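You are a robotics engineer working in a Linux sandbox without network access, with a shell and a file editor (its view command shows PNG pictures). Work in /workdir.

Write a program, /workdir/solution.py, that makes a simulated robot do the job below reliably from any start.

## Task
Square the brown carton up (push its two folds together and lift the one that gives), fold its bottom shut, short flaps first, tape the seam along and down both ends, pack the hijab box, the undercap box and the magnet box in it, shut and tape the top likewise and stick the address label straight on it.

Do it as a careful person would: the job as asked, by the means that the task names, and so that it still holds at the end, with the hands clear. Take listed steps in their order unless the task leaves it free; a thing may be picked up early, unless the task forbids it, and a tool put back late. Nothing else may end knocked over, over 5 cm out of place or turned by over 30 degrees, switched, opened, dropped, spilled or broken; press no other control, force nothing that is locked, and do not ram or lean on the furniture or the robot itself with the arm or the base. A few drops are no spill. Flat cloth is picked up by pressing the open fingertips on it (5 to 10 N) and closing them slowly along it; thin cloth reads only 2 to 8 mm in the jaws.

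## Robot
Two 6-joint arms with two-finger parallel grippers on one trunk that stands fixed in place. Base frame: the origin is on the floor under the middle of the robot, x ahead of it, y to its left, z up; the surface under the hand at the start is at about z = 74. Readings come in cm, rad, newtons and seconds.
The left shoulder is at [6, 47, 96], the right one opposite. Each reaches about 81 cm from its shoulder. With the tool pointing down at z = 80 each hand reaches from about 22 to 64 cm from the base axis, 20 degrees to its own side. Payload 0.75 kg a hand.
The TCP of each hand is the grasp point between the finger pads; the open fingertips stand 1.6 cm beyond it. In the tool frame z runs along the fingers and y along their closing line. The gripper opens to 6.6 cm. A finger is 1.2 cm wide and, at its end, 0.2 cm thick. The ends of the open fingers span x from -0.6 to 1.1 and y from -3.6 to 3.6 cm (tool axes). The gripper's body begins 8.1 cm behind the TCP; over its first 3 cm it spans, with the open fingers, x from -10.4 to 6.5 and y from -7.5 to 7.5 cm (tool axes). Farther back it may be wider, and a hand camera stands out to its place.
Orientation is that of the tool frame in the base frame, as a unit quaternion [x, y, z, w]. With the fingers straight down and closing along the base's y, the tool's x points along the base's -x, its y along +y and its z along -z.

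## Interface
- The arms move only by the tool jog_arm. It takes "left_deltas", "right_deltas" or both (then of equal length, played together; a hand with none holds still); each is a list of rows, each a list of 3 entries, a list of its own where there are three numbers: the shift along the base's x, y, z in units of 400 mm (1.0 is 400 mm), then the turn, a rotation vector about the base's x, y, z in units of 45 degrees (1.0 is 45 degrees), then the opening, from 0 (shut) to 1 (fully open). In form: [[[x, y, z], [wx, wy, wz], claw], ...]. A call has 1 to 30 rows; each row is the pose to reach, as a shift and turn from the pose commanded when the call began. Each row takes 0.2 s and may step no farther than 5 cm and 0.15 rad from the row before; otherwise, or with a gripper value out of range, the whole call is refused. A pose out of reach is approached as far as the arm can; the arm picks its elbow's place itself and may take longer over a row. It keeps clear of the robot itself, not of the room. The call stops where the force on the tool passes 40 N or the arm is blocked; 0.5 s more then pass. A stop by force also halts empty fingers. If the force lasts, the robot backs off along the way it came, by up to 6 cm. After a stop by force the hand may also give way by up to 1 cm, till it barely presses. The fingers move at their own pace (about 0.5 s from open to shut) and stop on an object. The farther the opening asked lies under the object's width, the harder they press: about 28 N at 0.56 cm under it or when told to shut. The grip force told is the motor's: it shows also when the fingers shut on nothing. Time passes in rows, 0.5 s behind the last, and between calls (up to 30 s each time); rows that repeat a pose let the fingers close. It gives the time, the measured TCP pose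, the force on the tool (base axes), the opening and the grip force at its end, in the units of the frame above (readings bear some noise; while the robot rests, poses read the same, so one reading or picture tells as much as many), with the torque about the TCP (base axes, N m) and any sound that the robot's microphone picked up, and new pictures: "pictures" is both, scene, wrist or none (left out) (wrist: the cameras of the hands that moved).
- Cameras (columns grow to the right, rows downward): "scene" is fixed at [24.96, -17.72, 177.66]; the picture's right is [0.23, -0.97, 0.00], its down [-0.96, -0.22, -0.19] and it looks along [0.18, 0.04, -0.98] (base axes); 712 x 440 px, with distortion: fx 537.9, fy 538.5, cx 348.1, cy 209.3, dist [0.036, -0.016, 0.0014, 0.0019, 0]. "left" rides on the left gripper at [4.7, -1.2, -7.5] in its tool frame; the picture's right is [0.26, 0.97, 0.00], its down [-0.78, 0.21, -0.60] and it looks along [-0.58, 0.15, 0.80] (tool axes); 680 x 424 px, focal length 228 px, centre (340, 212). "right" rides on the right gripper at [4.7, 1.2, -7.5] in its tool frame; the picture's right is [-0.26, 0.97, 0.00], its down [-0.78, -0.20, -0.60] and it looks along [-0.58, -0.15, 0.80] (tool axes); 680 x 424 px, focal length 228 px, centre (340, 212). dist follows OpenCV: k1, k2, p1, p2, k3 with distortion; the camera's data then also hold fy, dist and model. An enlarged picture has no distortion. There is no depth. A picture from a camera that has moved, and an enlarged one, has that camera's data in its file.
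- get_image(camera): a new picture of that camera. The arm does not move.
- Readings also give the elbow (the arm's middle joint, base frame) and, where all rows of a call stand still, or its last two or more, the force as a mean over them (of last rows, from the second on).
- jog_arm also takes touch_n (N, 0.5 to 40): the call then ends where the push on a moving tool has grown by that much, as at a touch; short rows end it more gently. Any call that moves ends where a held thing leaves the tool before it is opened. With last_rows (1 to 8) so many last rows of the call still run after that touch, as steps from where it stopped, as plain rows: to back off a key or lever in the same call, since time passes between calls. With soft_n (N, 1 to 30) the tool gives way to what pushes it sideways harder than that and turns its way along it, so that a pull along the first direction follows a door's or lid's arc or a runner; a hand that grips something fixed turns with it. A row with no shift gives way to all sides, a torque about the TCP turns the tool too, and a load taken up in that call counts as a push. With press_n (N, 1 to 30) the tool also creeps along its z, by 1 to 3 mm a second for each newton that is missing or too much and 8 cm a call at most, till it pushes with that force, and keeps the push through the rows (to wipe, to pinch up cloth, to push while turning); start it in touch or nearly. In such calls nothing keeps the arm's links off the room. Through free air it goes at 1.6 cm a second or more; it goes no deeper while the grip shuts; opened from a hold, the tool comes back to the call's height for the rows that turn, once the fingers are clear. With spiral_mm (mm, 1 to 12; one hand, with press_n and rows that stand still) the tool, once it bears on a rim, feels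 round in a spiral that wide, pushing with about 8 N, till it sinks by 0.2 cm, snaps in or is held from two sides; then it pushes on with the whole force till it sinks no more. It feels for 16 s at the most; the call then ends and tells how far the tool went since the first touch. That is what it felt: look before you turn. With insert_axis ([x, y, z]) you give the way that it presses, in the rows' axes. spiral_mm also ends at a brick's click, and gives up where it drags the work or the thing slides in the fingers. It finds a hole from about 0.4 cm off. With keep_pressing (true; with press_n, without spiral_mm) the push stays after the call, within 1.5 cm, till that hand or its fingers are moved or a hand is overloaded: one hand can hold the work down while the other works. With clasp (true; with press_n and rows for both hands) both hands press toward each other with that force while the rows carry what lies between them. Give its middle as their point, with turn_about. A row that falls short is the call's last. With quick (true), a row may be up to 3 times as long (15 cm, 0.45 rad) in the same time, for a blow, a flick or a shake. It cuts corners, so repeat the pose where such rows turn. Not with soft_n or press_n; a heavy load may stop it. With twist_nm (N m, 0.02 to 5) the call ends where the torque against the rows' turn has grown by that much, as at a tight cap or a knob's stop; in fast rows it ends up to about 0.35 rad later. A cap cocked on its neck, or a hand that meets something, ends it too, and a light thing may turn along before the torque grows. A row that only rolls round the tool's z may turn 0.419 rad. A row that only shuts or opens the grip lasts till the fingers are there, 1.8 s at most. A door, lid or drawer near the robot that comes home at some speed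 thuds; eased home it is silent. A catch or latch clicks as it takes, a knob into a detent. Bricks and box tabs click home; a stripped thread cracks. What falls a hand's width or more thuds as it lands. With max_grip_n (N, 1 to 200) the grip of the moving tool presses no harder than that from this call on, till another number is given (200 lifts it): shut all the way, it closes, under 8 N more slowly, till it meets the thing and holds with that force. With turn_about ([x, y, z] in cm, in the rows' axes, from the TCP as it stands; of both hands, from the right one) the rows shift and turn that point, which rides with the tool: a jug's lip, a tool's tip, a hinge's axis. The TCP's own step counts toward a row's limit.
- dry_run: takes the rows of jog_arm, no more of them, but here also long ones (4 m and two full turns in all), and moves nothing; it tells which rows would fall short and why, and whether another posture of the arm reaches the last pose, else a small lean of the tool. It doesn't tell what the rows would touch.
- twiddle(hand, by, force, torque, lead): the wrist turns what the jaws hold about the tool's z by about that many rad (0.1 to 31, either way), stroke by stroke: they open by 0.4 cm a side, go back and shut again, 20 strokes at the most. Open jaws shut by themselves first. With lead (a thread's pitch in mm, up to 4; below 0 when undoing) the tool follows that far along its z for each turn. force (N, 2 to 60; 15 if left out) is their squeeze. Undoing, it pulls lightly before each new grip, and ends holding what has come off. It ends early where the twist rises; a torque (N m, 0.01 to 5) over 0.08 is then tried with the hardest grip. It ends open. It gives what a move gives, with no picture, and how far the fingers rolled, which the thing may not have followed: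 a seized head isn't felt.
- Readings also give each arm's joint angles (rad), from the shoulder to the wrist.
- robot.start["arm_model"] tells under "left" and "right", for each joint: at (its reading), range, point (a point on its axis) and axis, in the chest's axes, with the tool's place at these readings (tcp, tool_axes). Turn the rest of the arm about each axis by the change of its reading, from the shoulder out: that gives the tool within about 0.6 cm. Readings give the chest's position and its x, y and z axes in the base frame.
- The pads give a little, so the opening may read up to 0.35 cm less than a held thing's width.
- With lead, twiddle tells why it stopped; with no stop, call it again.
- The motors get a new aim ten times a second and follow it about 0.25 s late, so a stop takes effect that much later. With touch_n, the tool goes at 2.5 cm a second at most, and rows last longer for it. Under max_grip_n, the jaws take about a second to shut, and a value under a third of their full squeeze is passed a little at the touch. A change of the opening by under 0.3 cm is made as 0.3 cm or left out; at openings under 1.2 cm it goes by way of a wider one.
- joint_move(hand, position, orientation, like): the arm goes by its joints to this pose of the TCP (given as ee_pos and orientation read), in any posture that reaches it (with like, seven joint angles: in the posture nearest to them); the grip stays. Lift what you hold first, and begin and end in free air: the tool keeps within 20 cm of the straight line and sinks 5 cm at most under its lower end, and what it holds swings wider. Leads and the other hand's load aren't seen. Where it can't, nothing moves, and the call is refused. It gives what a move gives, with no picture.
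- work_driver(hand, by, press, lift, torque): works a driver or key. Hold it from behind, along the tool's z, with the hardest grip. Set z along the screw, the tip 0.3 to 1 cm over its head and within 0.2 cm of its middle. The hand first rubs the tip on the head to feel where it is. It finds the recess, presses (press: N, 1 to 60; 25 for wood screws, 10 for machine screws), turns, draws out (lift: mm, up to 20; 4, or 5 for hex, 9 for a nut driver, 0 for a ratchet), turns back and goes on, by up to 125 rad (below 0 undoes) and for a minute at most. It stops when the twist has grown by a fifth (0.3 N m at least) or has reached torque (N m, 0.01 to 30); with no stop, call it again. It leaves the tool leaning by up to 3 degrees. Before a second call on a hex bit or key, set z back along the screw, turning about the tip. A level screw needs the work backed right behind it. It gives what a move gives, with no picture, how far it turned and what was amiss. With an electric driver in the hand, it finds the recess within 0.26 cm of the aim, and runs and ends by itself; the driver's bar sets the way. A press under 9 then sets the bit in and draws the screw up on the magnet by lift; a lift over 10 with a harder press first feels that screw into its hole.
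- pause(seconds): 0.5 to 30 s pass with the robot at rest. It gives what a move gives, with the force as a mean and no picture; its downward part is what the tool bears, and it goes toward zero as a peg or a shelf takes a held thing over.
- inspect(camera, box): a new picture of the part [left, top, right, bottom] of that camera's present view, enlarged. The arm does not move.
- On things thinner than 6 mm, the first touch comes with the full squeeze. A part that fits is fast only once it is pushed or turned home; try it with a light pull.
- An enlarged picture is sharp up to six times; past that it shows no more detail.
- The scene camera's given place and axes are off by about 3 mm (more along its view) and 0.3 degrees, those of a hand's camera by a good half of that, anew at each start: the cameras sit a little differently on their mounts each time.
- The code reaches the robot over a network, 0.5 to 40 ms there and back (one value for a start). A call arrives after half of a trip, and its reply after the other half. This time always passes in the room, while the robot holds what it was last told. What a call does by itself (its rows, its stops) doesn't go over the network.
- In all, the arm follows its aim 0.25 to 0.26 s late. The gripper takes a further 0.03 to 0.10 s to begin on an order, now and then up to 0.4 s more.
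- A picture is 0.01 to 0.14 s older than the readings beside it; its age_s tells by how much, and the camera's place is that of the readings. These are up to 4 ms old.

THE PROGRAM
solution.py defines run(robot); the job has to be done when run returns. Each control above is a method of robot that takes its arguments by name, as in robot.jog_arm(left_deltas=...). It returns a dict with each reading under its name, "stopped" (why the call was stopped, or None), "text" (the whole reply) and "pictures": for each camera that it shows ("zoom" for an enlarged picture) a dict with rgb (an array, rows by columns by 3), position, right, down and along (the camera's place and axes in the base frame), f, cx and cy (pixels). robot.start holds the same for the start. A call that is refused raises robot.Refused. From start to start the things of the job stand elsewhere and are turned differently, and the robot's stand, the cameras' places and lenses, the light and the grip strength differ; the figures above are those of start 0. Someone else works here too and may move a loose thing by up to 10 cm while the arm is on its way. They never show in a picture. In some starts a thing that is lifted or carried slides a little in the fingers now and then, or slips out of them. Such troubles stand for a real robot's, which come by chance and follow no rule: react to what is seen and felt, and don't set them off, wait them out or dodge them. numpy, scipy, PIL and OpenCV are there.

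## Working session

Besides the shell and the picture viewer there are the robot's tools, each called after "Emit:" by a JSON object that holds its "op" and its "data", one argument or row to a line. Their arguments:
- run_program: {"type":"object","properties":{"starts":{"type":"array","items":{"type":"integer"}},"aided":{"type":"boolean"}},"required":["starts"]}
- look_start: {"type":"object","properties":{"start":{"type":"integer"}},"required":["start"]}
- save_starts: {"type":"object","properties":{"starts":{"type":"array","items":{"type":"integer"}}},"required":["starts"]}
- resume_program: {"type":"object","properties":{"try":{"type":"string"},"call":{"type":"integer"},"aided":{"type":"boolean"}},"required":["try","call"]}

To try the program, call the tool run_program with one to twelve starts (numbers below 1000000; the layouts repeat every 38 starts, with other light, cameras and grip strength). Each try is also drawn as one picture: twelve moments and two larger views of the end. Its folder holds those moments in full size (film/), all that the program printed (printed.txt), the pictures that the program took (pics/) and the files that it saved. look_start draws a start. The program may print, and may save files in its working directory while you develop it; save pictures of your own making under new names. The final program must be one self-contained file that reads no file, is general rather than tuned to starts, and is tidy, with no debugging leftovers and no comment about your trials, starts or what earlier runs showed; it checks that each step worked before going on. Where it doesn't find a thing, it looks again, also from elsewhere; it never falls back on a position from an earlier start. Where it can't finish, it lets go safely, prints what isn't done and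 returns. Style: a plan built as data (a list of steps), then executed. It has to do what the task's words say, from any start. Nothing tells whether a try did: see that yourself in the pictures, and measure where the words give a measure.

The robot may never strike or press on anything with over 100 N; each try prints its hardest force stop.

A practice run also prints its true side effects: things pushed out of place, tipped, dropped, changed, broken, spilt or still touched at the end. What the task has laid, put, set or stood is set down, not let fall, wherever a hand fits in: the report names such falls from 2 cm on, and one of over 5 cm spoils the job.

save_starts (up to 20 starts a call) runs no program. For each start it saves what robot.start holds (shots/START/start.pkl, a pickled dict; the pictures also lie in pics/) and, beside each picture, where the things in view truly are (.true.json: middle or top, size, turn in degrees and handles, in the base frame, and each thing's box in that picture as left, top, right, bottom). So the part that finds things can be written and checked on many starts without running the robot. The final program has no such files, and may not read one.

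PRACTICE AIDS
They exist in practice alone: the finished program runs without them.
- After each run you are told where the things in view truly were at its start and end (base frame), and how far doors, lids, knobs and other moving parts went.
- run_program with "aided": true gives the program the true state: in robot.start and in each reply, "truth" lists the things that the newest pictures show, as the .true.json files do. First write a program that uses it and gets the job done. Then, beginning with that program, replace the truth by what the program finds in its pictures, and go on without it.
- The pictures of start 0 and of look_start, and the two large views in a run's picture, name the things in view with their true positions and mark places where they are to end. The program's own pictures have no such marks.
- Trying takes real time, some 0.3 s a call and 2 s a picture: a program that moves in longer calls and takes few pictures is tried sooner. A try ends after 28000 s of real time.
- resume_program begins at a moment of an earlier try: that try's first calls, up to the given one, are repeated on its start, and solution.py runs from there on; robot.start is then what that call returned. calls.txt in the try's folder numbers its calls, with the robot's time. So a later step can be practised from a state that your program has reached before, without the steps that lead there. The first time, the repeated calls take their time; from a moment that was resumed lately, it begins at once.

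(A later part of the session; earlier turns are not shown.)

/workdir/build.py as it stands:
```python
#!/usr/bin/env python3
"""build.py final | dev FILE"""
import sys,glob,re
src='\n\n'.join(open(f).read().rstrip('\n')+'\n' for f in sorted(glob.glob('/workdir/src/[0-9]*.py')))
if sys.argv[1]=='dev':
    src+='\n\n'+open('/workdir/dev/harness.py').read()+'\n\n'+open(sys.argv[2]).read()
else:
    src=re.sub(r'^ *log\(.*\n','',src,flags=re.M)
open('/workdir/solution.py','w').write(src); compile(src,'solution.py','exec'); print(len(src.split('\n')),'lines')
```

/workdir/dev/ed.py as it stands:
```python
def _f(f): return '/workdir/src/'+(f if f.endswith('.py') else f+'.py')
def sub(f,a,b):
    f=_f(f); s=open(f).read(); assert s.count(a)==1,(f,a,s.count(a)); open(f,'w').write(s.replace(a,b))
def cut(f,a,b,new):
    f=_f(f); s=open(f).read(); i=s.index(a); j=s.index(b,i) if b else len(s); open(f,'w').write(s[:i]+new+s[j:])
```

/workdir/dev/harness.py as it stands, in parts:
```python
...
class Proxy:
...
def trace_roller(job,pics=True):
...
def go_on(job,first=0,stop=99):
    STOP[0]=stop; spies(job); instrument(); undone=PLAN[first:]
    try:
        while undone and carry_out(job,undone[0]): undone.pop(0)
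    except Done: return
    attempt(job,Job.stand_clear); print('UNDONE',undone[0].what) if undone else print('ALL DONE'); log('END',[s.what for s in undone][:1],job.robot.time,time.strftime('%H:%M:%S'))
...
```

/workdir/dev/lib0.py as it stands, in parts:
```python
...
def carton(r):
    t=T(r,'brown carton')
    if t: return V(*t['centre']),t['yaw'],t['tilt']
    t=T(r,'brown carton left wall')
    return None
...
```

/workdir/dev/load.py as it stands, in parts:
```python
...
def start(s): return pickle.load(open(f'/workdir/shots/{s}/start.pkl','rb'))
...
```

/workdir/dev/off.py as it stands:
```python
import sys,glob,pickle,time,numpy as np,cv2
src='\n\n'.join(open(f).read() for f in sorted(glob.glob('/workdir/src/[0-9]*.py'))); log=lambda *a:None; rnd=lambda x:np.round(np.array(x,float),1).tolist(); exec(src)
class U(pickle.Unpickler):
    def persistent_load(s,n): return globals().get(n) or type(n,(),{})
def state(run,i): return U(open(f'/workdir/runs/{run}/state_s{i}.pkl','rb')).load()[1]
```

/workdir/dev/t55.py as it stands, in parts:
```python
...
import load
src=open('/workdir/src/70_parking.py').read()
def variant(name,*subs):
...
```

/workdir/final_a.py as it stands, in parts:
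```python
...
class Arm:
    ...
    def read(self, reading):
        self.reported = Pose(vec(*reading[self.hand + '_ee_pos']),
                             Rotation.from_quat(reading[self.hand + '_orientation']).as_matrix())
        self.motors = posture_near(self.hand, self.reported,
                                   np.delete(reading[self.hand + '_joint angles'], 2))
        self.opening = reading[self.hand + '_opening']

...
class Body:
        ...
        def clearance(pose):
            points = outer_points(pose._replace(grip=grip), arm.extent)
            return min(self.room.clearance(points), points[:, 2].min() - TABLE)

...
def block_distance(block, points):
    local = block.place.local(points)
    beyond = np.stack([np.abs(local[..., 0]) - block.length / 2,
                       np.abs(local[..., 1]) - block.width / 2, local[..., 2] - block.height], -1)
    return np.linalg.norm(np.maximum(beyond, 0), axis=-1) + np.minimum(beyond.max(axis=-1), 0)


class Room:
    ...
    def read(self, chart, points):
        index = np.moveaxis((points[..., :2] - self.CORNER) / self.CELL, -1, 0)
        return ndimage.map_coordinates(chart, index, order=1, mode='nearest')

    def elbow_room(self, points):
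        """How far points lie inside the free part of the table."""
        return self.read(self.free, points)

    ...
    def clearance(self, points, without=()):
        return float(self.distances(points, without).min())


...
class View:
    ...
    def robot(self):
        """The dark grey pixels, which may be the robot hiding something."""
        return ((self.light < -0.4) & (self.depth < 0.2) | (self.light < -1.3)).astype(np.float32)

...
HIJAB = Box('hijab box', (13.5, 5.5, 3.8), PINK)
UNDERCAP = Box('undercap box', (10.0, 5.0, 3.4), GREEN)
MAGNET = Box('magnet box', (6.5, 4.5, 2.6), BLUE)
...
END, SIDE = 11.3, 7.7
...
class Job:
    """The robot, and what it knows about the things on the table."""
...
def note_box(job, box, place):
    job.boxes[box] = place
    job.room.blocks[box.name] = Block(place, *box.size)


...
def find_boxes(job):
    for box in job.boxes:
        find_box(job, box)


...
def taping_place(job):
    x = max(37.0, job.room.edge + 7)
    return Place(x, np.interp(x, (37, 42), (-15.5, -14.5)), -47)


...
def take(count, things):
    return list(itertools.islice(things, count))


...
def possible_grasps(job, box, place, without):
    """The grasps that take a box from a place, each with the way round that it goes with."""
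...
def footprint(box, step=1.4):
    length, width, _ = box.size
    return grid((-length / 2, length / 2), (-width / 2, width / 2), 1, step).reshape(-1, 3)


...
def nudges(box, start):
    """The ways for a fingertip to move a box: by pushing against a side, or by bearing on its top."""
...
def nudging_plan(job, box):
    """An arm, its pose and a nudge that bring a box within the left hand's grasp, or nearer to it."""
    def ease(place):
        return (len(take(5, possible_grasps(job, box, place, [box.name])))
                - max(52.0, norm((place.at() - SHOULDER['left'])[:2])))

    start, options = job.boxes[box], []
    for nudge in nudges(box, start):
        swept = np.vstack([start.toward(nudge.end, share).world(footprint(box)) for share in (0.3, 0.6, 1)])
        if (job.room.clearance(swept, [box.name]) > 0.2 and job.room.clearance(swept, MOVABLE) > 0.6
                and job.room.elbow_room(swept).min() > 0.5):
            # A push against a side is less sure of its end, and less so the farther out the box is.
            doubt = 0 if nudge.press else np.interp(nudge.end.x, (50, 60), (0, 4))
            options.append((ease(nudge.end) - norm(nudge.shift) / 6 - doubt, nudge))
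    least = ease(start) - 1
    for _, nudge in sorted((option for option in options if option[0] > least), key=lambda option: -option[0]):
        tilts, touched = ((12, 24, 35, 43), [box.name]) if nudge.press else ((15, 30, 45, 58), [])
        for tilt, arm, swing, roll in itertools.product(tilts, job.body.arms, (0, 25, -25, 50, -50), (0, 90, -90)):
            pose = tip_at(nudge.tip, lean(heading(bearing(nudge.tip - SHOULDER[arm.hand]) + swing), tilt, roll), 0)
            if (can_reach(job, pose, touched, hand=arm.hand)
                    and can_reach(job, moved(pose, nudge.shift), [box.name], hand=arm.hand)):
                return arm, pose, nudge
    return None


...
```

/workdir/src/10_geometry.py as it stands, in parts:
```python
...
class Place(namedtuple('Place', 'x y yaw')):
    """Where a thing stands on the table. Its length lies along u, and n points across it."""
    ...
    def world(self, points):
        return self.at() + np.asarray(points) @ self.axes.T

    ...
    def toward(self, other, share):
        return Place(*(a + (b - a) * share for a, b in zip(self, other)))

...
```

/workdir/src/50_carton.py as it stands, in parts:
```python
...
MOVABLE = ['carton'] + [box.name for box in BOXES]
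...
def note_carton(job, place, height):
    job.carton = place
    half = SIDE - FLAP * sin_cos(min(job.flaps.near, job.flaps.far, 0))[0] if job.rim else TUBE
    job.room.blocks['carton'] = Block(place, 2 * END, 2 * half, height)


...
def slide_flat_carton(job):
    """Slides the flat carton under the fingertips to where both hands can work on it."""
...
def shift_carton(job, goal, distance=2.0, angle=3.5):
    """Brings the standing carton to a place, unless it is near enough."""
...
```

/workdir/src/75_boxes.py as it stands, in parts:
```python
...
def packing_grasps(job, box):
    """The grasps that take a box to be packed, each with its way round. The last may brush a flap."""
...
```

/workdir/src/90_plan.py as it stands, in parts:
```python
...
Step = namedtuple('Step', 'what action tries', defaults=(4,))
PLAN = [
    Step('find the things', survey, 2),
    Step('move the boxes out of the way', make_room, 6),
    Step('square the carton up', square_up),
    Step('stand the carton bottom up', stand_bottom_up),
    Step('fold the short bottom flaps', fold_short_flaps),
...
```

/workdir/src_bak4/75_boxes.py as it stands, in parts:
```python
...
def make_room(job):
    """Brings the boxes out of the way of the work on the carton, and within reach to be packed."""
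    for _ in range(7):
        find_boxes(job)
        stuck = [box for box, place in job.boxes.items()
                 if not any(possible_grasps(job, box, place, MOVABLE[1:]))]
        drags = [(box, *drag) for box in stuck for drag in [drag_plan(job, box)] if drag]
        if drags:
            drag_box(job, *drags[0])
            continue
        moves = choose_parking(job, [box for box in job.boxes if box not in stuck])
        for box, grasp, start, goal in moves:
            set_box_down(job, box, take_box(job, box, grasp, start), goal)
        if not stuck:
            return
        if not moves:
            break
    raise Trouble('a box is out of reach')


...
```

View /workdir/v/a.png

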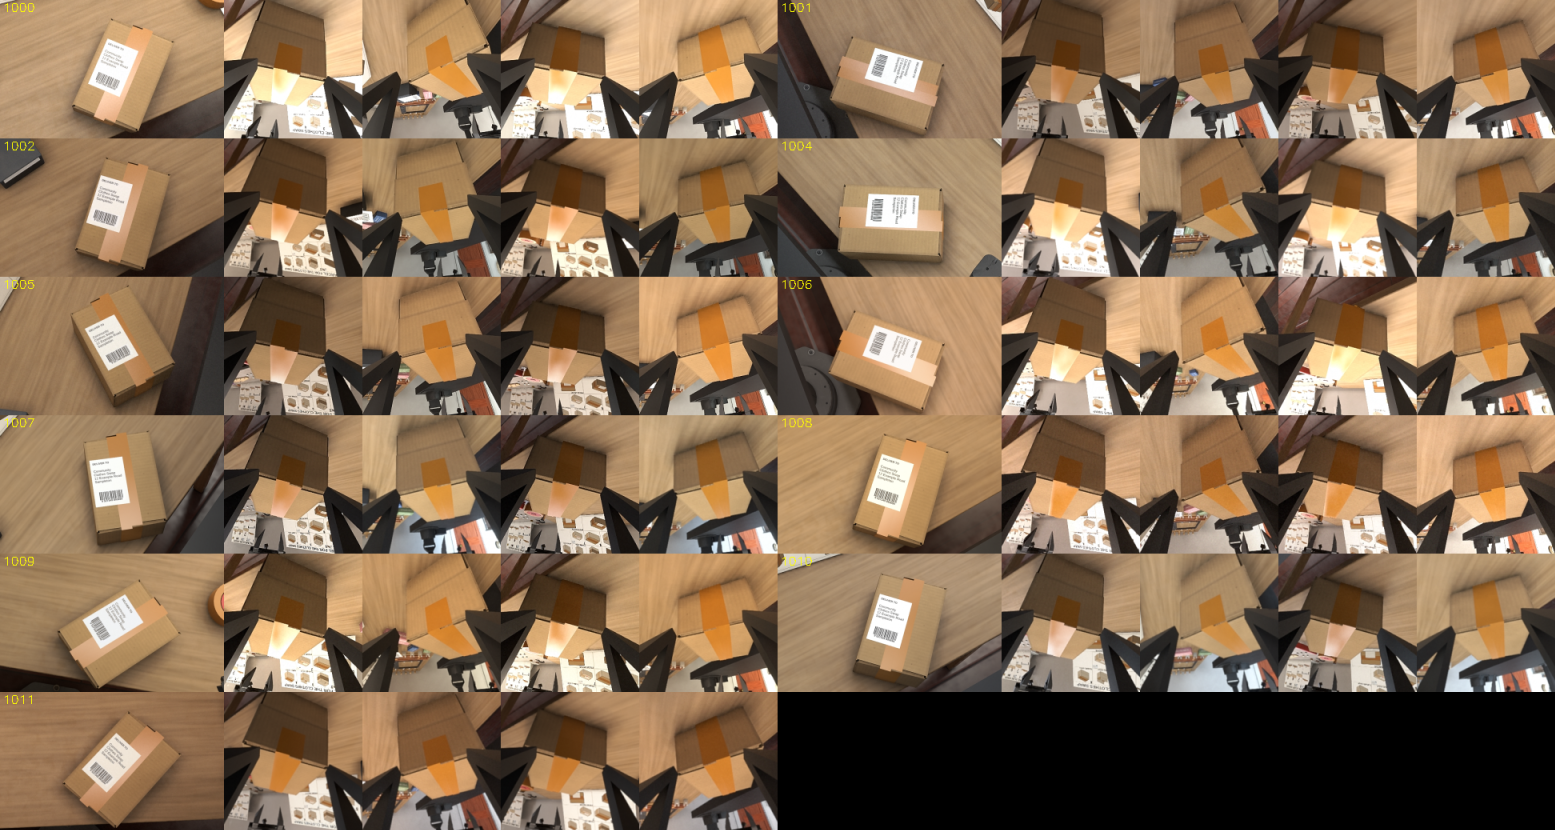

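View /workdir/runs/206_start1003/film.png

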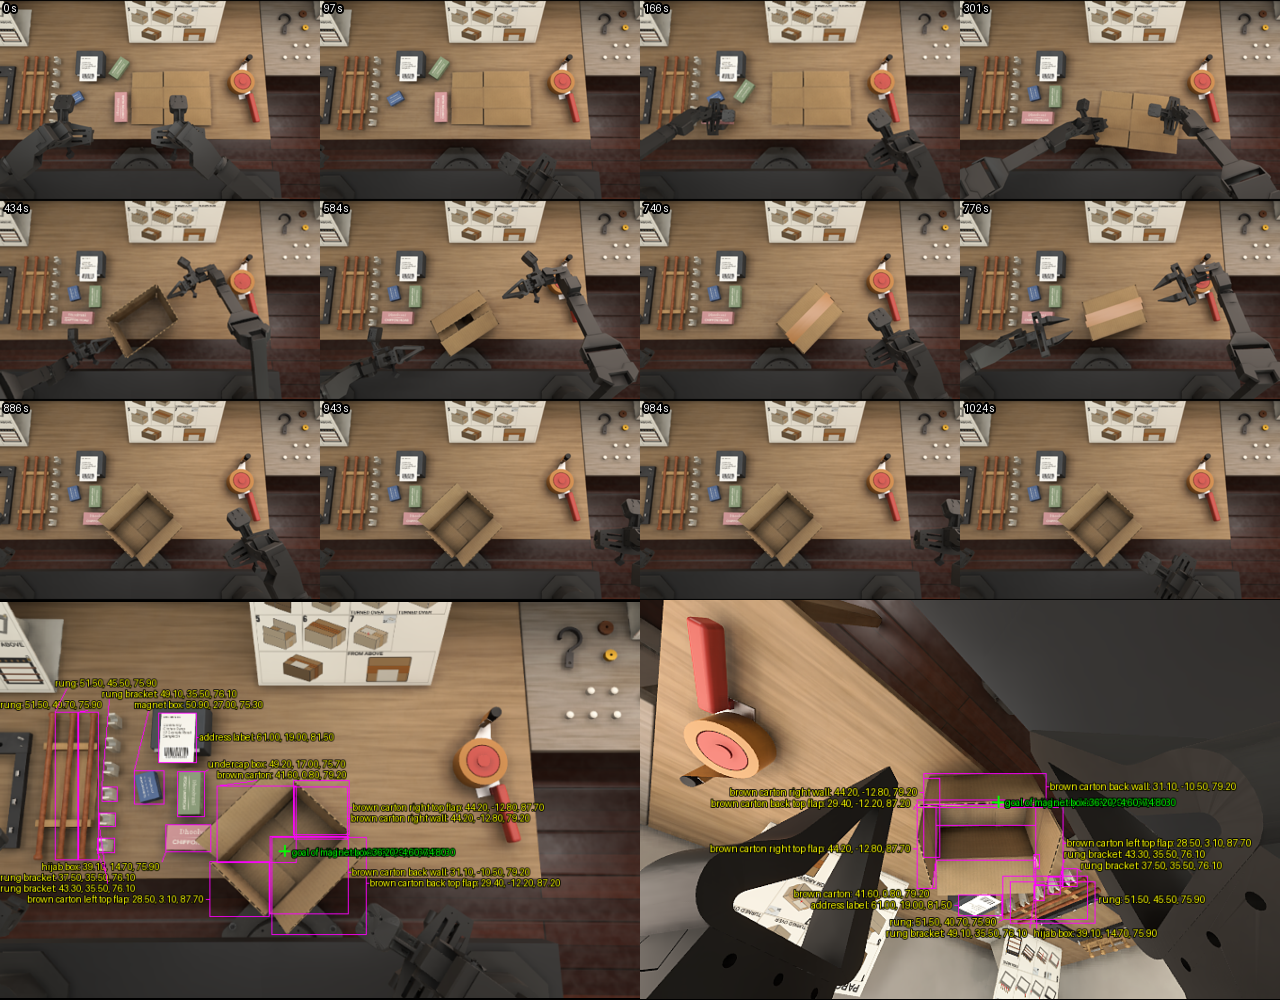

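```bash
cd /workdir; sed -n '1,/^def pack(/p' src/75_boxes.py
```

```text
# --------------------------------------------------------------------------------------------
# Moving and packing the boxes
# --------------------------------------------------------------------------------------------

BOX_WEIGHT, BOX_GRIP = 1.0, 20
FLOOR = 0.35


# A box in the left hand: the TCP's pose in its axes, where it stood, and how its top looked then.
Load = namedtuple('Load', 'box hold origin lettering')


def high_over(pose, hand='left'):
    """The pose above, from which the hand and its box pass over the label on its feeder."""
    return within_reach(hand, moved(pose, (FEEDER_HEIGHT + 3.5) * Z), 3.2)


def holds_box(job, box):
    return abs(job.left.opening - box.size[1] + 0.1) < 0.45


def look_closely(job, box, place, doubt):
    """The box's place as the left hand's camera sees it, if it is still about there.

    That camera tells the place along the box, whose ends it sees at a slant, only within a doubt.
    """
    seen = fit_box(job.wrist_view(job.left), box, place, doubt, 18)
    if not seen:
        return None
    along, across, _ = place.local(seen[0].at())
    if abs(along) > doubt or not seen[0].near(place.shifted(along), 1.2 + doubt / 3, 15):
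        return None
    return place.shifted(np.clip(along, -0.4, 0.4), across)._replace(yaw=seen[0].yaw)


def hover_over(job, box, grasp, place):
    """Brings the open left hand over a box. Gives the box's place as the hand sees it."""
    body, arm, pose = job.body, job.left, on_box(box, grasp, place)
    for doubt in (1.8, 4):
        body.reach(arm, high_over(pose), pose)
        body.go(arm, moved(pose, 4.5 * Z), speed=2.5)
        body.settle(arm)
        seen = look_closely(job, box, place, doubt)
        if seen:
            return seen
        body.go(arm, high_over(pose))
        find_box(job, box)
        if not job.boxes[box].near(place, 0.8, 6):
            break
    raise Trouble(f'the {box.name} is no longer where it was')


def lettering(view, pose, box, hold):
    """The print on top of a held box as the hand's camera shows it if the box sits like that.

    Only fine changes of brightness count, since the hand's shadow wanders over the box.
    """
    length, width, height = box.size
    points = seen_on(grid((-length / 2, length / 2), (0.6 - width / 2, width / 2 - 0.6), height, 0.15), hold, pose)
    inside, layers = ndimage.minimum_filter(view.inside(view.project(points)), 9), []
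    for image, coarsest in ((view.light, 2), (view.depth, 4)):
        values = view.sample(image, points)
        detail = ndimage.gaussian_filter(values, 0.8) - ndimage.gaussian_filter(values, coarsest)
        detail = np.clip(detail, -0.04, 0.04) * inside
        layers.append(detail / (norm(detail) + 1e-6))
    return np.array(layers) / math.sqrt(2)


def take_box(job, box, grasp, place):
    body, arm, place = job.body, job.left, hover_over(job, box, grasp, place)
    pose = on_box(box, grasp, place)
    body.go(arm, moved(pose, 3 * Z), speed=1)
    body.settle(arm)
    body.go(arm, pose, speed=1)
    if arm.lag()[2] < -0.9:
        body.go(arm, high_over(pose))
        raise Trouble(f'the fingers do not get round the {box.name}')
    body.go(arm, Pose(grip=0), hold=7, max_grip_n=BOX_GRIP)
    hold = Pose(place.local(arm.pose.p) * (1, 0, 1), on_box(box, grasp).R)
    corners = np.vstack(cuboid(box.size)[1:])
    arm.carry(-hold.p @ hold.R, BOX_WEIGHT, (box.size[2] / 2 * Z - hold.p) @ hold.R, (corners - hold.p) @ hold.R)
    del job.room.blocks[box.name]
    job.held = Load(box, hold, place, lettering(job.wrist_view(arm), arm.pose, box, hold))
    body.go(arm, high_over(arm.goal), speed=1.2, may_stop=True)
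    if not holds_box(job, box):
        raise Trouble(f'the {box.name} does not come up')


def hold_now(job):
    """The TCP's pose in the axes of the held box, which may have slid between the fingers."""
    (box, hold, _, before), arm = job.held, job.left
    if not holds_box(job, box):
        raise Trouble(f'the {box.name} has slipped out of the fingers')
    view = job.wrist_view(arm)

    def merit(other):
        change = norm(other.p - hold.p) + 6 * norm(rotvec(other.R @ hold.R.T))
        return float((lettering(view, arm.pose, box, other) * before).sum()) - 0.03 * change

    seen, match = best_hold(hold, merit, np.arange(-2.4, 2.5, 0.4), (0, 0.3, 0.6, 0.9), range(-28, 29, 4))
    log('   hold_now', box.name, rnd(seen.p - hold.p), rnd(np.degrees(rotvec(seen.R @ hold.R.T))[1]), round(match, 2))
    return seen if match > 0.4 else hold


def holding_at(hold, base, axes):
    """The pose that gives the held box these axes, with the middle of its base at a point."""
    return Pose(base + axes @ hold.p, axes @ hold.R)


def let_go(job):
    job.left.empty()
    job.held = None
    job.body.go(job.left, job.left.pose, Pose(grip=1), hold=4)


def set_box_down(job, goal):
    body, arm, box = job.body, job.left, job.held.box
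    pose = holding_at(job.held.hold, goal.at(), goal.axes)
    body.reach(arm, high_over(pose), pose)
    pose = holding_at(hold_now(job), goal.at(), goal.axes)
    body.go(arm, moved(pose, 5 * Z), speed=2)
    body.settle(arm)
    body.go(arm, moved(pose, -0.5 * Z), speed=1)
    let_go(job)
    note_box(job, box, goal)
    body.go(arm, high_over(arm.goal), speed=2)


def nudge_box(job, arm, pose, nudge):
    body, end, way = job.body, moved(pose, nudge.shift), unit(nudge.shift)
    job.stand_clear(arms=[other for other in body.arms if other is not arm])
    body.reach(arm, high_over(pose, arm.hand), pose, end)
    body.go(arm, moved(pose, 4 * Z))
    body.settle(arm)
    body.go(arm, pose, speed=1)
    if arm.lag()[2] > -0.9:
        body.go(arm, Pose(push=-nudge.press * Z), end._replace(push=-nudge.press * Z + 2 * way), speed=0.8)
    body.go(arm, Pose(push=ZERO), high_over(moved(arm.goal, -way), arm.hand)._replace(push=ZERO), speed=2)


def gap_to_boxes(job):
    """How far the nearest box is from all that the work on the carton takes up."""
    needed = needed_points(job)
    return min(block_distance(job.room.blocks[box.name], needed).min() for box in job.boxes)


def choose_parking(job, boxes):
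    """Chooses the places for the work on the carton. Gives the moves of boxes that they call for.

    Where no moves make enough room, the boxes may stay if they are just out of the way.
    """
    standing, tight = [job.standing] if job.rim else standing_places(job), []
    for margin in (1, 0):
        flipping = [job.flipping] if job.rim == UPRIGHT else flipping_places(job, 0.7 + 0.8 * margin)
        for job.flipping, job.standing in itertools.product(flipping, standing):
            moves = Parking(job, boxes, margin).plan()
            if moves is not None:
                return moves
            tight.append((gap_to_boxes(job), job.flipping, job.standing))
    gap, job.flipping, job.standing = max(tight)
    if gap < -0.3:
        raise Trouble('there is no room for the boxes beside the carton')
    return []


def boxes_stayed(job):
    """Looks for the boxes, and tells whether they are where they were left, out of the way."""
    noted = dict(job.boxes)
    find_boxes(job)
    return all(job.boxes[box].near(place, 2, 20) for box, place in noted.items()) and gap_to_boxes(job) > 0.2


def make_room(job):
    """Brings the boxes out of the way of the work on the carton, and within reach to be packed."""
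    find_boxes(job)
    for _ in range(7):
        stuck = [box for box, place in job.boxes.items()
                 if not any(possible_grasps(job, box, place, MOVABLE[1:]))]
        nudging = next(filter(None, (nudging_plan(job, box) for box in stuck)), None)
        if nudging:
            nudge_box(job, *nudging)
            find_boxes(job)
            continue
        moves = choose_parking(job, [box for box in job.boxes if box not in stuck])
        for box, grasp, start, goal in moves:
            take_box(job, box, grasp, start)
            set_box_down(job, goal)
        if (not moves or boxes_stayed(job)) and not stuck:
            return
        if not moves and job.rim is None:
            slide_flat_carton(job)
            find_boxes(job)
    raise Trouble('a box is out of reach')


def keep_room(job):
    if not boxes_stayed(job):
        make_room(job)


def packing_path(job, box, hold, level):
    """The held box's way down into the middle of the carton, where it lies across it.

    The hand leans as far as it must to reach, so that the box lands on its near lower edge.
    """
    place, half = job.carton, box.size[1] / 2

    def pose(way, up):
        for angle in range(0, 41):
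            axes = turn(-place.n, angle) @ way.axes
            edge = place.at(-half + 0.22 * min(max(angle - 17, 0), up * 3), 0, level + up)
            leaning = holding_at(hold, edge + half * turn(-place.n, angle) @ place.u, axes)
            if slack('left', leaning) > 3.6:
                break
        return leaning

    paths = [[pose(way, up) for up in np.linspace(20 - level, 0, 9)]
             for way in place._replace(yaw=place.yaw - 90).both_ways()]
    paths.sort(key=lambda path: abs(path[-1].R[:, 2] @ place.u))
    return max(paths, key=lambda path: min(-0.02, best_posture('left', path)[1]))


def packing_grasps(job, box):
    """The grasps that take a box to be packed, each with its way round. The last may brush a flap."""
    best, carton = packing_grasp(box), job.room.blocks['carton']
    for spare, tilt, along, way in itertools.product((0.1, -0.8), (0, -4, 4), (0, 0.6, -0.6),
                                                     job.boxes[box].both_ways()):
        grasp = Grasp(best.tilt + tilt, best.along + along)
        pose = on_box(box, grasp, way)
        if (block_distance(carton, descent_points(pose)).min() > spare
                and can_reach(job, pose, [box.name, 'carton'], 0.1)):
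            yield grasp, way


def pack(job, box):
```

```bash
cd /workdir; for s in 15 53 91 129 167; do ls -d runs/*_start$s/state_s11.pkl 2>/dev/null; done | sort | tail -3; sed -n '/^def find_carton/,/^def confirm/p;/^def shift_carton/,/^def /p' src/50_carton.py; grep -n "MOVABLE" src/*.py | head -3; sed -n '/^def block_distance/,/^class/p' src/20_arms.py; grep -n "Block = " src/*.py; awk '$2>860 && $2<945' runs/206_start1003/calls.txt | cut -c1-60 | tr '\n' ';'
```

```text
runs/185_start15/state_s11.pkl
runs/192_start129/state_s11.pkl
def find_carton(job, expected=None):
    """Finds the standing carton and how its flaps stand."""
    def fit(view):
        fits = (fit_standing_carton(view, job.rim, job.carton, expected or job.flaps, reach) for reach in (11, 22))
        return next(filter(None, fits), None)

    place, job.flaps = job.find('carton', fit, job.carton.at(up=job.rim - 3), 18)
    note_carton(job, place, job.rim + FLAP * max(sin_cos(angle)[1] for angle in job.flaps[:4]))
    job.carton_view = job.found_in


def confirm_carton(job):
def shift_carton(job, goal, distance=2.0, angle=3.5):
    """Brings the standing carton to a place, unless it is near enough."""
    aim = goal
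    find_carton(job)
    for _ in range(4):
        if job.carton.near(goal, distance, angle):
            return
        stages, end = next_shift(job, aim)
        move_carton(job, stages, 4 if stages[0].func is cradle else 5)
        note_carton(job, end, job.room.blocks['carton'].height)
        find_carton(job)
        if end.near(aim, 0.1, 0.1):
            aim = aimed_off(aim, goal, job.carton)
    if not job.carton.near(goal, distance + 1, angle + 3):
        raise Trouble('the carton does not come to its place')


def turn_over(job):
src/50_carton.py:6:MOVABLE = ['carton'] + [box.name for box in BOXES]
src/50_carton.py:113:        room = job.room.clearance(squaring_points(job, place), MOVABLE)
src/50_carton.py:148:    room = [min(enough, job.room.clearance(points(job, place), MOVABLE)) for place in places]
def block_distance(block, points):
    local = block.place.local(points)
    beyond = np.stack([np.abs(local[..., 0]) - block.length / 2,
                       np.abs(local[..., 1]) - block.width / 2, local[..., 2] - block.height], -1)
    return np.linalg.norm(np.maximum(beyond, 0), axis=-1) + np.minimum(beyond.max(axis=-1), 0)


class Room:
src/20_arms.py:432:Block = namedtuple('Block', 'place length width height')
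465 860.2 s pause;466 863.6 s jog_arm;467 866.2 s jog_arm;468 866.3 s inspect;469 869.8 s inspect;470 873.0 s get_image;471 874.9 s inspect;472 879.3 s jog_arm;473 880.5 s jog_arm;474 881.2 s jog_arm;475 881.2 s get_image;476 882.6 s jog_arm;477 886.4 s jog_arm;478 886.4 s get_image;479 888.5 s inspect;480 889.0 s inspect;481 893.5 s jog_arm;482 893.6 s get_image;483 897.6 s jog_arm;484 898.3 s jog_arm;485 898.4 s get_image;486 900.4 s jog_arm;487 901.1 s jog_arm;488 901.1 s get_image;489 901.6 s inspect;490 904.8 s jog_arm;491 904.8 s get_image;492 906.6 s inspect;493 907.1 s get_image;494 907.6 s inspect;495 908.0 s get_image;496 908.5 s inspect;497 938.6 s inspect;498 942.7 s jog_arm;499 942.7 s get_image;500 944.1 s inspect;
```

```bash
cd /workdir; sed -n '/^def note_carton/,/^def /p' src/50_carton.py; cat > dev/t123.py <<'E'
exec(open('/workdir/dev/off.py').read())
job=state('192_start129',11)
print(job.standing,job.carton,job.flaps,job.room.blocks['carton'],{b.name:rnd(p) for b,p in job.boxes.items()})
note_carton(job,Place(36.2,-4.6,-45),job.room.blocks['carton'].height)
for b,p in ((HIJAB,(39.1,14.7,-91)),(UNDERCAP,(49.2,17,-179)),(MAGNET,(50.9,27,-164))): note_box(job,b,Place(*p))
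print(job.room.blocks['carton'])
for b,p in job.boxes.items(): print(b.name,take(2,possible_grasps(job,b,p,MOVABLE[1:])),take(1,packing_grasps(job,b)))
print('clear now',job.room.clearance(job.boxes[HIJAB].world(footprint(HIJAB)),[HIJAB.name]))
t=time.time(); r=nudging_plan(job,HIJAB); print(r and (r[0].hand,r[2]),time.time()-t)
E
python dev/t123.py | sed 's/np.float64//g'
```

```text
def note_carton(job, place, height):
    job.carton = place
    half = SIDE - FLAP * sin_cos(min(job.flaps.near, job.flaps.far, 0))[0] if job.rim else TUBE
    job.room.blocks['carton'] = Block(place, 2 * END, 2 * half, height)


def find_lying_carton(job):
Place(x=37.5, y=-4, yaw=-49) Place(x=(36.34799999999999), y=(-5.34), yaw=(-44.78823539271504)) Flaps(near=-42, right=0, far=-42, left=0, shear=0) Block(place=Place(x=(36.34799999999999), y=(-5.34), yaw=(-44.78823539271504)), length=22.6, width=25.570785216654645, height=18.049999999999997) {'hijab box': [41.7, 25.8, 87.8], 'undercap box': [49.8, 14.6, -136.1], 'magnet box': [50.1, 29.2, 88.9]}
Block(place=Place(x=36.2, y=-4.6, yaw=-45), length=22.6, width=25.570785216654645, height=18.049999999999997)
hijab box [(Grasp(tilt=-15, along=4.55), Place(x=39.1, y=14.7, yaw=89.0)), (Grasp(tilt=28, along=-4.55), Place(x=39.1, y=14.7, yaw=-91))] []
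undercap box [(Grasp(tilt=0, along=0), Place(x=49.2, y=17, yaw=-179)), (Grasp(tilt=0, along=0), Place(x=49.2, y=17, yaw=1.0))] [(Grasp(tilt=22, along=1.7999999999999998), Place(x=49.2, y=17, yaw=1.0))]
magnet box [(Grasp(tilt=0, along=-1.0499999999999998), Place(x=50.9, y=27, yaw=16.0)), (Grasp(tilt=0, along=1.0499999999999998), Place(x=50.9, y=27, yaw=-164))] [(Grasp(tilt=22, along=0.04999999999999982), Place(x=50.9, y=27, yaw=16.0))]
clear now -2.898320977652986
None 0.19974708557128906
```

```bash
cd /workdir/dev; python - <<'E'
from ed import *
sub('70_parking','''    start, options = job.boxes[box], []
    for nudge in nudges(box, start):
        swept = np.vstack([start.toward(nudge.end, share).world(footprint(box)) for share in (0.3, 0.6, 1)])
        if (job.room.clearance(swept, [box.name]) > 0.2 and job.room.clearance(swept, MOVABLE) > 0.6
                and job.room.elbow_room(swept).min() > 0.5):
''','''    start, options, carton = job.boxes[box], [], job.room.blocks['carton']
    # A box passes under the spread flaps of the standing carton.
    walls = carton._replace(width=2 * SIDE) if job.rim else carton
    for nudge in nudges(box, start):
        swept = np.vstack([start.toward(nudge.end, share).world(footprint(box)) for share in (0.3, 0.6, 1)])
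        if (min(job.room.clearance(swept, [box.name, 'carton']), block_distance(walls, swept).min()) > 0.2
                and job.room.clearance(swept, MOVABLE) > 0.6 and job.room.elbow_room(swept).min() > 0.5):
''')
sub('75_boxes','''        if not moves and job.rim is None:
            slide_flat_carton(job)
            find_boxes(job)
''','''        if not moves:
            move_carton_aside(job)
            find_boxes(job)
''')
sub('75_boxes','''def make_room(job):''','''def move_carton_aside(job):
    if job.rim:
        shift_carton(job, taping_place(job), 3, 8)
    else:
        slide_flat_carton(job)


def make_room(job):''')
E
cd ..; python dev/t123.py | sed 's/np.float64//g' | tail -1; sed -n '/^def next_shift/,/^def aimed_off/p;/^def cradle/,/^def /p' src/50_carton.py; cat > dev/r23.py <<'E'
def run(robot):
    job=Job(Proxy(robot)); trace_roller(job,False)
    if abs(robot.start['right_ee_pos'][0]-X1003)>0.005:
        def forced(job):
            move_carton_aside(job); log('aside',job.carton,job.flaps); find_boxes(job)
        PLAN.insert(11,Step('move the carton aside',forced,2))
        go_on(job,0,13)
    else:
        go_on(job,0,14)
E
head -c 600 runs/206_start1003/pics/000_right.json; echo; head -c 300 runs/206_start1003/pics/000_scene.json
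```

```text
('left', Nudge(tip=array([38.82605687, 17.61770897, 77.8       ]), shift=array([2.        , 3.46410162, 0.        ]), press=6, end=Place(x=(41.1), y=(18.164101615137753), yaw=-91))) 1.0811831951141357
def cradle(job, place, gap=0.0, squeeze=0.0, rim=UPRIGHT, diagonal=1):
    """Both hands with their open fingers astride two opposite corners of the standing carton."""
    def pose(side):
        middle, way = place.at(up=rim - 3.45), side * unit(place.u - diagonal * place.n)
        corner = middle - side * (END * place.u - diagonal * SIDE * place.n)
        return tip_at(corner + (1.9 - gap) * way, lean(way, 50), 0.7, squeeze * unit(middle - corner))

    return each_side(job, pose)


def flat_points(place):
def next_shift(job, goal):
    """The stages and the end of the longest shift toward a goal that the arms can make."""
    def ease(stages):
        waypoints = [stages[0](4)] + [stage() for stage in stages]
        room = job.room.clearance(hands_points(waypoints), ['carton']) + 1.5
        return min(room / 10, *(best_posture(arm.hand, [waypoint[arm] for waypoint in waypoints])[1]
                                for arm in job.body.arms))

    options = [(stages, end) for end in (job.carton.toward(goal, share) for share in (1, 0.6, 0.3))
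               for stages in shifting_options(job, end)]
    return max(options, key=lambda option: min(-0.02, ease(option[0])))


def shift_carton(job, goal, distance=2.0, angle=3.5):
    """Brings the standing carton to a place, unless it is near enough."""
    aim = goal
    find_carton(job)
    for _ in range(4):
        if job.carton.near(goal, distance, angle):
            return
        stages, end = next_shift(job, aim)
        move_carton(job, stages, 4 if stages[0].func is cradle else 5)
        note_carton(job, end, job.room.blocks['carton'].height)
        find_carton(job)
        if end.near(aim, 0.1, 0.1):
            aim = aimed_off(aim, goal, job.carton)
    if not job.carton.near(goal, distance + 1, angle + 3):
        raise Trouble('the carton does not come to its place')


def turn_over(job):
    """Lifts the carton by its ends and turns it from its top flaps onto its taped bottom."""
    job.rim, job.flaps, goal = BOTTOM_UP, SHUT, job.flipping
    shift_carton(job, goal)
    start = place_to_clasp(job, FLIP_HOLD, goal)
    stages = [(start.toward(goal, share), Hold(18.5, 0, 188 - 180 * share, (-11 * sin_cos(180 * share)[1],) * 2))
              for share in np.linspace(0, 1, 19)]
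    stages += [(goal, raised(FLIPPED_HOLD, up)) for up in (2, -0.4)]
    move_carton(job, clasps(job, [(start, FLIP_HOLD)] + stages), 7)
    job.rim, job.flaps = UPRIGHT, OPEN
    note_carton(job, goal, UPRIGHT + FLAP)
    find_carton(job)


def fold_short_flaps(job):
    """Folds both short flaps in and pinches each against its wall, so that they stay down."""
    shift_carton(job, working_place(job), 3, 6)
    body, place, hinge = job.body, job.carton, job.rim - 0.35

    def at(inward, up, push_in=0, push_down=0, grip=1.0):
        def pose(side):
            way = side * place.u
            return tip_at(place.at(0, 3, hinge + up) + (inward - END + 0.2) * way, lean(place.n, 20),
                          grip, push_in * way - push_down * Z)
        return each_side(job, pose)

    body.travel([at(-7, 10), at(1.4, -2.8)])
    confirm_carton(job)
    body.move([at(-7, 6)])
    body.settle(job.left, job.right)
    body.move([at(-4.5, 5.7), at(-3.4, 5.5, 2), at(-1, 4.5, 2, 2), at(1, 2.7, 1, 3),
               at(1.6, 0.5, 0, 3), at(1.4, -2.8, 0, 3)], speed=1.5)
    spans = {arm: min(OPENING, 0.55 + (TABLE + hinge + 0.4 - arm.place()[2])
                      * math.tan(math.radians(180 - OVERBENT_ANGLE))) for arm in body.arms}
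    body.move([{arm: at(span / 2 - 0.2, -2.8, 0, 2, 1 + (span / OPENING - 1) * share)[arm]
                for arm, span in spans.items()} for share in (0.3, 0.6, 1)], hold=4, may_stop=True)
    body.wait(10)
    body.move([at(1.2, -2.8)], hold=2, may_stop=True)
    body.move([at(1.2, 2), at(-5, 11)], speed=2)
    find_carton(job, job.flaps._replace(right=85, left=85, shear=0))
    if min(job.flaps.left, job.flaps.right) < 60:
        raise Trouble('the short flaps do not stay down')


def on_long_flaps(job, angles, sense, backing, gap=0.0, wide=0.0):
    """The shut fingers at the far flap (left hand) and the near one, and the ways in which they push.

    sense is 1 to fold the flaps in and -1 to spread them. wide takes the hands farther apart.
    A hand that is backing stays by the crease, where its push does not turn the flap.
    """
    place = job.carton

    def pose(side):
        angle = angles[int(side < 0)]
        radius = np.interp(angle, (-20, 0, 35, 55, 90), (5.6, 5.9, 5.9, 5.1, 5.6)) if sense > 0 else 5.6
        if backing[int(side < 0)]:
            angle, radius = (angle, 2.0) if angle < 20 else (0, -1.5)
        inward, (sin, cos) = -side * place.n, sin_cos(angle)
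        along, way = sin * inward + cos * Z, sense * (cos * inward - sin * Z)
        yaw, tilt, offset = ((max(place.yaw - 30, -83), 55 - 9 * max(sin, 0), 0.7 + 0.4 * sense) if side > 0
                             else (place.yaw + 115, 35, 0))
        hinge = place.at(offset, 0, job.rim) - (SIDE - wide * min(sin, 0)) * inward
        tip = hinge + radius * along - (gap + 0.15 + 0.45 * cos) * way
        return tip_at(tip, lean(heading(yaw), tilt, -90 * side), 0, way)

    return each_side(job, pose)


def pushing(waypoint, forces):
    return {arm: pose._replace(push=force * pose.push) for (arm, pose), force in zip(waypoint.items(), forces)}


def turn_long_flaps(job, first, last, sense):
    """Turns the flaps, pushing as hard as it takes to keep up with them. Tells whether they gave way."""
    body, spans = job.body, np.abs(last - first)
    forces = np.full(2, 4.0)
    for turned in (12, *np.linspace(21, spans.max(), int(spans.max() / 14))):
        angles = first + sense * np.minimum(turned, spans)
        waypoint = on_long_flaps(job, angles, sense, spans == 0)
        # The flatter a flap lies, the less backing its push needs.
        most = np.where(spans, 11, np.interp(angles[spans.argmax()], (35, 50, 85), (11, 6.5, 0)))
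        for _ in range(5):
            forces = np.clip(forces, 0, most)
            if not body.move([pushing(waypoint, forces)], speed=1.5, may_stop=True):
                return False
            lags = vec(*((pose.p - arm.pose.p) @ pose.push for arm, pose in waypoint.items()))
            forces += np.clip(0.8 * lags / [arm.give(pose.push) for arm, pose in waypoint.items()], -2.5, 2.5)
            if all((lags < 0.5) | (forces > most + 0.5)):
                break
        if lags.sum() > 3:
            return False
    return True


def bend_long_flaps(job, first, last, rest):
    """Takes the far flap and the near one from their first angles to their last ones.

    The hand at a flap that stays keeps the carton from sliding. The others leave at the angle rest.
    Tells whether the flaps gave way.
    """
    body, backing, sense = job.body, first == last, np.sign(sum(last - first))
    rest = np.where(backing, first, rest)

    def beside(angles, gap=0.0, wide=0.0):
        return pushing(on_long_flaps(job, angles, sense, backing, gap, wide), (0, 0))

    entry = [{arm: within_reach(arm.hand, pose, 3.5) for arm, pose in waypoint.items()}
             for waypoint in (lifted(beside(first, 3.5, 3), 6), beside(first, 3.5, 3), beside(first, 3.5))]
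    body.travel(entry + [beside(first), beside(last)])
    confirm_carton(job)
    body.move(entry[1:])
    body.settle(job.left, job.right)
    body.move([beside(first, 0.3)], speed=1.5)
    if not turn_long_flaps(job, first, last, sense):
        body.move([{arm: Pose(arm.pose.p + Z, push=ZERO) for arm in body.arms}, entry[0]], speed=1.5)
        return False
    body.wait(10)
    leaving = [beside(angles, gap) for angles, gap in zip(np.linspace(last, rest, 7), np.linspace(0, 1, 7))]
    for arms in ([job.left], [job.right]) if sense > 0 else [body.arms]:
        body.move([{arm: waypoint[arm] for arm in arms} for waypoint in leaving + [lifted(beside(rest, 1.5), 6)]],
                  speed=1.5)
    return True


def fold_long_flaps(job):
    """Folds the long flaps in: together if they are spread, else one after the other.

    A fresh crease gives all at once, which would leave a push on the other flap with no backing.
    """
    shift_carton(job, working_place(job), 3, 5)
    spread = max(job.flaps.far, job.flaps.near) < -20
    for folding in [(True, True)] if spread else [(True, False), (False, True)]:
        first = vec(job.flaps.far, job.flaps.near)
        if first[list(folding)].min() >= FOLDED_ANGLE:
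            continue
        gave = bend_long_flaps(job, first, np.where(folding, 90, first), 20)
        far, near = np.where(folding, AJAR.far, first)
        find_carton(job, job.flaps._replace(far=far, near=near) if gave else None)
        if not gave and max(job.flaps.near, job.flaps.far) < 15:
            fold_short_flaps(job)
        if not gave or vec(job.flaps.far, job.flaps.near)[list(folding)].min() < FOLDED_ANGLE:
            raise Trouble('the long flaps do not fold down')


def spread_long_flaps(job):
    """Bends the long flaps outward, so that the hand that packs fits between them."""
    shift_carton(job, job.standing)
    bend_long_flaps(job, np.minimum((job.flaps.far, job.flaps.near), 0), vec(-66, -74), -10)
    find_carton(job, Flaps(-SPREAD, 0, -SPREAD, 0))
    if max(job.flaps.near, job.flaps.far) > -20:
        raise Trouble('the long flaps do not stay spread')
{"position": [26.6, -15.3, 113.29], "right": [0.252, 0.9676, -0.0134], "down": [0.7813, -0.1953, 0.5928], "along": [0.571, -0.1598, -0.8053], "f": 228.2, "cx": 340.0, "cy": 212.0, "age_s": 0.016}
{"position": [32.36, -11.11, 178.68], "right": [-0.0011, -1.0, 0.0], "down": [-0.9855, 0.0011, -0.1698], "along": [0.1698, -0.0002, -0.9855], "f": 501.3, "cx": 348.1, "cy": 209.3, "fy": 501.9, "dist": [0.036, -0.016, 0.0014, 0.0019, 0], "model": "radial", "age_s": 0.064}
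```

```bash
cd /workdir; sed -i "s/abs(robot.start\['right_ee_pos'\]\[0\]-X1003)>0.005/abs(robot.start['pictures']['scene']['position'][0]-32.36)>0.02/" dev/r23.py; python build.py dev dev/r23.py; tail -9 solution.py
```

```text
3374 lines
def run(robot):
    job=Job(Proxy(robot)); trace_roller(job,False)
    if abs(robot.start['pictures']['scene']['position'][0]-32.36)>0.02:
        def forced(job):
            move_carton_aside(job); log('aside',job.carton,job.flaps); find_boxes(job)
        PLAN.insert(11,Step('move the carton aside',forced,2))
        go_on(job,0,13)
    else:
        go_on(job,0,14)
```

Emit:
{"op": "run_program", "data": {
  "starts": [1003,129],
  "aided": true
}}

```text
start 1003: the program ran to its end; ended at 1000 s after 525 calls; force stops 0; side effects: none; picture: runs/207_start1003/film.png
truly, at the start (base frame, cm): hijab box middle [44.4, 4.9, 75.9], turned 1.0 degrees; brown carton inside top [44.5, -10.5, 81.8], turned -90.0 degrees; undercap box middle [62.8, 6.3, 75.7], turned 147.0 degrees; magnet box middle [48.5, 26.1, 75.3], turned -59.0 degrees; address label middle [61.0, 19.0, 81.5], turned -90.0 degrees; brown carton back bottom flap middle [40.1, -25.5, 75.1], turned to 0.0 degrees (shut 90.0, open 0.0); brown carton front bottom flap middle [40.1, -10.5, 74.2], turned to 0.0 degrees (shut 90.0, open 0.0); brown carton left bottom flap middle [40.5, -7.0, 74.8], turned to 0.0 degrees (shut 90.0, open 0.0); rung bracket middle [37.5, 35.5, 76.1], turned -94.0 degrees; brown carton back wall middle [49.0, -25.5, 75.1], turned to 178.0 degrees (shut 90.0, open 0.0); rung bracket middle [43.3, 35.5, 76.1], turned -90.0 degrees; brown carton left wall middle [49.0, -7.0, 74.8], turned to 2.0 degrees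 (shut 90.0, open 0.0); rung bracket middle [49.1, 35.5, 76.1], turned -86.0 degrees; brown carton back top flap middle [57.9, -25.5, 75.1], turned to 0.0 degrees (shut 90.0, open 0.0); label feeder middle [63.6, 19.0, 77.7], turned -90.0 degrees; brown carton left top flap middle [57.5, -7.0, 74.8], turned to 0.0 degrees (shut 90.0, open 0.0)
truly, at the end (base frame, cm): brown carton middle [41.8, 0.5, 79.2], turned -46.0 degrees; hijab box middle [35.8, -5.0, 76.3], turned -137.0 degrees; undercap box middle [36.1, -5.4, 79.9], turned 44.0 degrees; magnet box middle [36.6, -5.2, 82.9], turned 46.0 degrees; address label middle [61.0, 19.0, 81.5], turned -90.0 degrees; brown carton back top flap middle [29.3, -12.2, 87.3], turned to -38.9 degrees (shut 90.0, open 0.0); rung bracket middle [37.5, 35.5, 76.1], turned -94.0 degrees; rung bracket middle [43.3, 35.5, 76.1], turned -90.0 degrees; brown carton right top flap middle [44.1, -13.1, 87.7], turned to 0.0 degrees (shut 90.0, open 0.0); rung bracket middle [49.1, 35.5, 76.1], turned -86.0 degrees; brown carton left top flap middle [28.7, 3.1, 87.7], turned to -0.0 degrees (shut 90.0, open 0.0); brown carton back wall middle [31.1, -10.5, 79.2], turned to 92.5 degrees (shut 90.0, open 0.0); rung middle [51.5, 40.7, 75.9], turned 0.0 degrees; rung middle [51.5, 45.5, 75.9], turned 0.0 degrees; brown carton right wall middle [44.1, -13.1, 79.2], turned to 87.5 degrees (shut 90.0, open 0.0); rung rest middle [51.5, 45.5, 75.0], turned -90.0 degrees
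truly, parts that move: brown carton back bottom flap turns from 90 (shut) to 0 (open) degrees: 0 at the start, -1.5 to 90.4 on the way, 90 at the end; brown carton front bottom flap turns from 90 (shut) to 0 (open) degrees: 0 at the start, -1.5 to 90.4 on the way, 90.2 at the end; brown carton left bottom flap turns from 90 (shut) to 0 (open) degrees: 0 at the start, 0 to 153.4 on the way, 89.9 at the end; brown carton back wall turns from 90 (shut) to 0 (open) degrees: 178 at the start, 45 to 178 on the way, 92.5 at the end; brown carton left wall turns from 90 (shut) to 0 (open) degrees: 2 at the start, 2 to 135 on the way, 87.5 at the end; brown carton back top flap turns from 90 (shut) to 0 (open) degrees: 0 at the start, -68.4 to 1.9 on the way, -38.9 at the end; brown carton left top flap turns from 90 (shut) to 0 (open) degrees: 0 at the start, 0 to 0 on the way, -0 at the end; brown carton front top flap turns from 90 (shut) to 0 (open) degrees: 0 at the start, -71.7 to 5.5 on the way, -39.5 at the end

start 129: the program ran to its end; ended at 1049 s after 634 calls; force stops 0; side effects: none; picture: runs/207_start129/film.png
truly, at the start (base frame, cm): hijab box middle [44.4, 4.9, 75.9], turned 1.0 degrees; brown carton inside top [44.5, -10.5, 81.8], turned -90.0 degrees; undercap box middle [62.8, 6.3, 75.7], turned 146.0 degrees; magnet box middle [48.5, 26.1, 75.3], turned -59.0 degrees; address label middle [61.0, 19.0, 81.5], turned -90.0 degrees; brown carton back bottom flap middle [40.1, -25.5, 75.1], turned to 0.0 degrees (shut 90.0, open 0.0); brown carton front bottom flap middle [40.1, -10.5, 74.2], turned to 0.0 degrees (shut 90.0, open 0.0); brown carton left bottom flap middle [40.5, -7.0, 74.8], turned to 0.0 degrees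 (shut 90.0, open 0.0); brown carton back wall middle [49.0, -25.5, 75.1], turned to 178.0 degrees (shut 90.0, open 0.0); rung bracket middle [37.5, 35.5, 76.1], turned -94.0 degrees; brown carton left wall middle [49.0, -7.0, 74.8], turned to 2.0 degrees (shut 90.0, open 0.0); rung bracket middle [43.3, 35.5, 76.1], turned -90.0 degrees; rung bracket middle [49.1, 35.5, 76.1], turned -86.0 degrees; brown carton back top flap middle [57.9, -25.5, 75.1], turned to 0.0 degrees (shut 90.0, open 0.0); brown carton front top flap middle [57.9, -10.5, 74.2], turned to 0.0 degrees (shut 90.0, open 0.0); brown carton left top flap middle [57.5, -7.0, 74.8], turned to 0.0 degrees (shut 90.0, open 0.0)
truly, at the end (base frame, cm): hijab box middle [40.3, 25.7, 75.9], turned 89.0 degrees; brown carton inside top [35.6, -12.9, 81.8], turned -92.0 degrees; undercap box middle [68.6, 0.1, 75.7], turned 148.0 degrees; magnet box middle [50.3, 29.0, 75.3], turned -136.0 degrees; address label middle [61.0, 19.0, 81.5], turned -90.0 degrees; rung bracket middle [37.5, 35.5, 76.1], turned -94.0 degrees; rung bracket middle [43.3, 35.5, 76.1], turned -90.0 degrees; rung bracket middle [49.1, 35.5, 76.1], turned -86.0 degrees; brown carton right bottom flap middle [31.1, -31.3, 74.4], turned to 0.0 degrees (shut 90.0, open 0.0); red tape gun middle [52.4, -51.6, 76.9], turned 10.0 degrees; rung middle [51.5, 40.7, 75.9], turned 0.0 degrees; brown carton right wall middle [39.6, -31.6, 74.4], turned to 2.0 degrees (shut 90.0, open 0.0); rung middle [51.5, 45.5, 75.9], turned 0.0 degrees; brown carton back bottom flap middle [30.8, -27.8, 75.1], turned to 0.0 degrees (shut 90.0, open 0.0); brown carton back wall middle [39.7, -28.0, 75.1], turned to 178.0 degrees (shut 90.0, open 0.0);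 rung rest middle [51.5, 45.5, 75.0], turned -90.0 degrees
truly, parts that move: brown carton back bottom flap turns from 90 (shut) to 0 (open) degrees: 0 at the start, 0 to 0 on the way, 0 at the end; brown carton front bottom flap turns from 90 (shut) to 0 (open) degrees: 0 at the start, 0 to 0 on the way, 0 at the end; brown carton left bottom flap turns from 90 (shut) to 0 (open) degrees: 0 at the start, 0 to 0 on the way, 0 at the end; brown carton back wall turns from 90 (shut) to 0 (open) degrees: 178 at the start, 178 to 178 on the way, 178 at the end; brown carton left wall turns from 90 (shut) to 0 (open) degrees: 2 at the start, 2 to 2 on the way, 2 at the end; brown carton back top flap turns from 90 (shut) to 0 (open) degrees: 0 at the start, 0 to 0 on the way, 0 at the end; brown carton front top flap turns from 90 (shut) to 0 (open) degrees: 0 at the start, 0 to 0.1 on the way, 0.1 at the end; brown carton left top flap turns from 90 (shut) to 0 (open) degrees: 0 at the start, 0 to 0 on the way, 0 at the end
Trying to move the boxes out of the way: a box is out of reach.
Trying to move the boxes out of the way: the hijab box does not come up.
Trying to move the boxes out of the way: a box is out of reach.
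Trying to move the boxes out of the way: a box is out of reach.
Trying to move the boxes out of the way: a box is out of reach.
Trying to move the boxes out of the way: a box is out of reach.
UNDONE move the boxes out of the way
```

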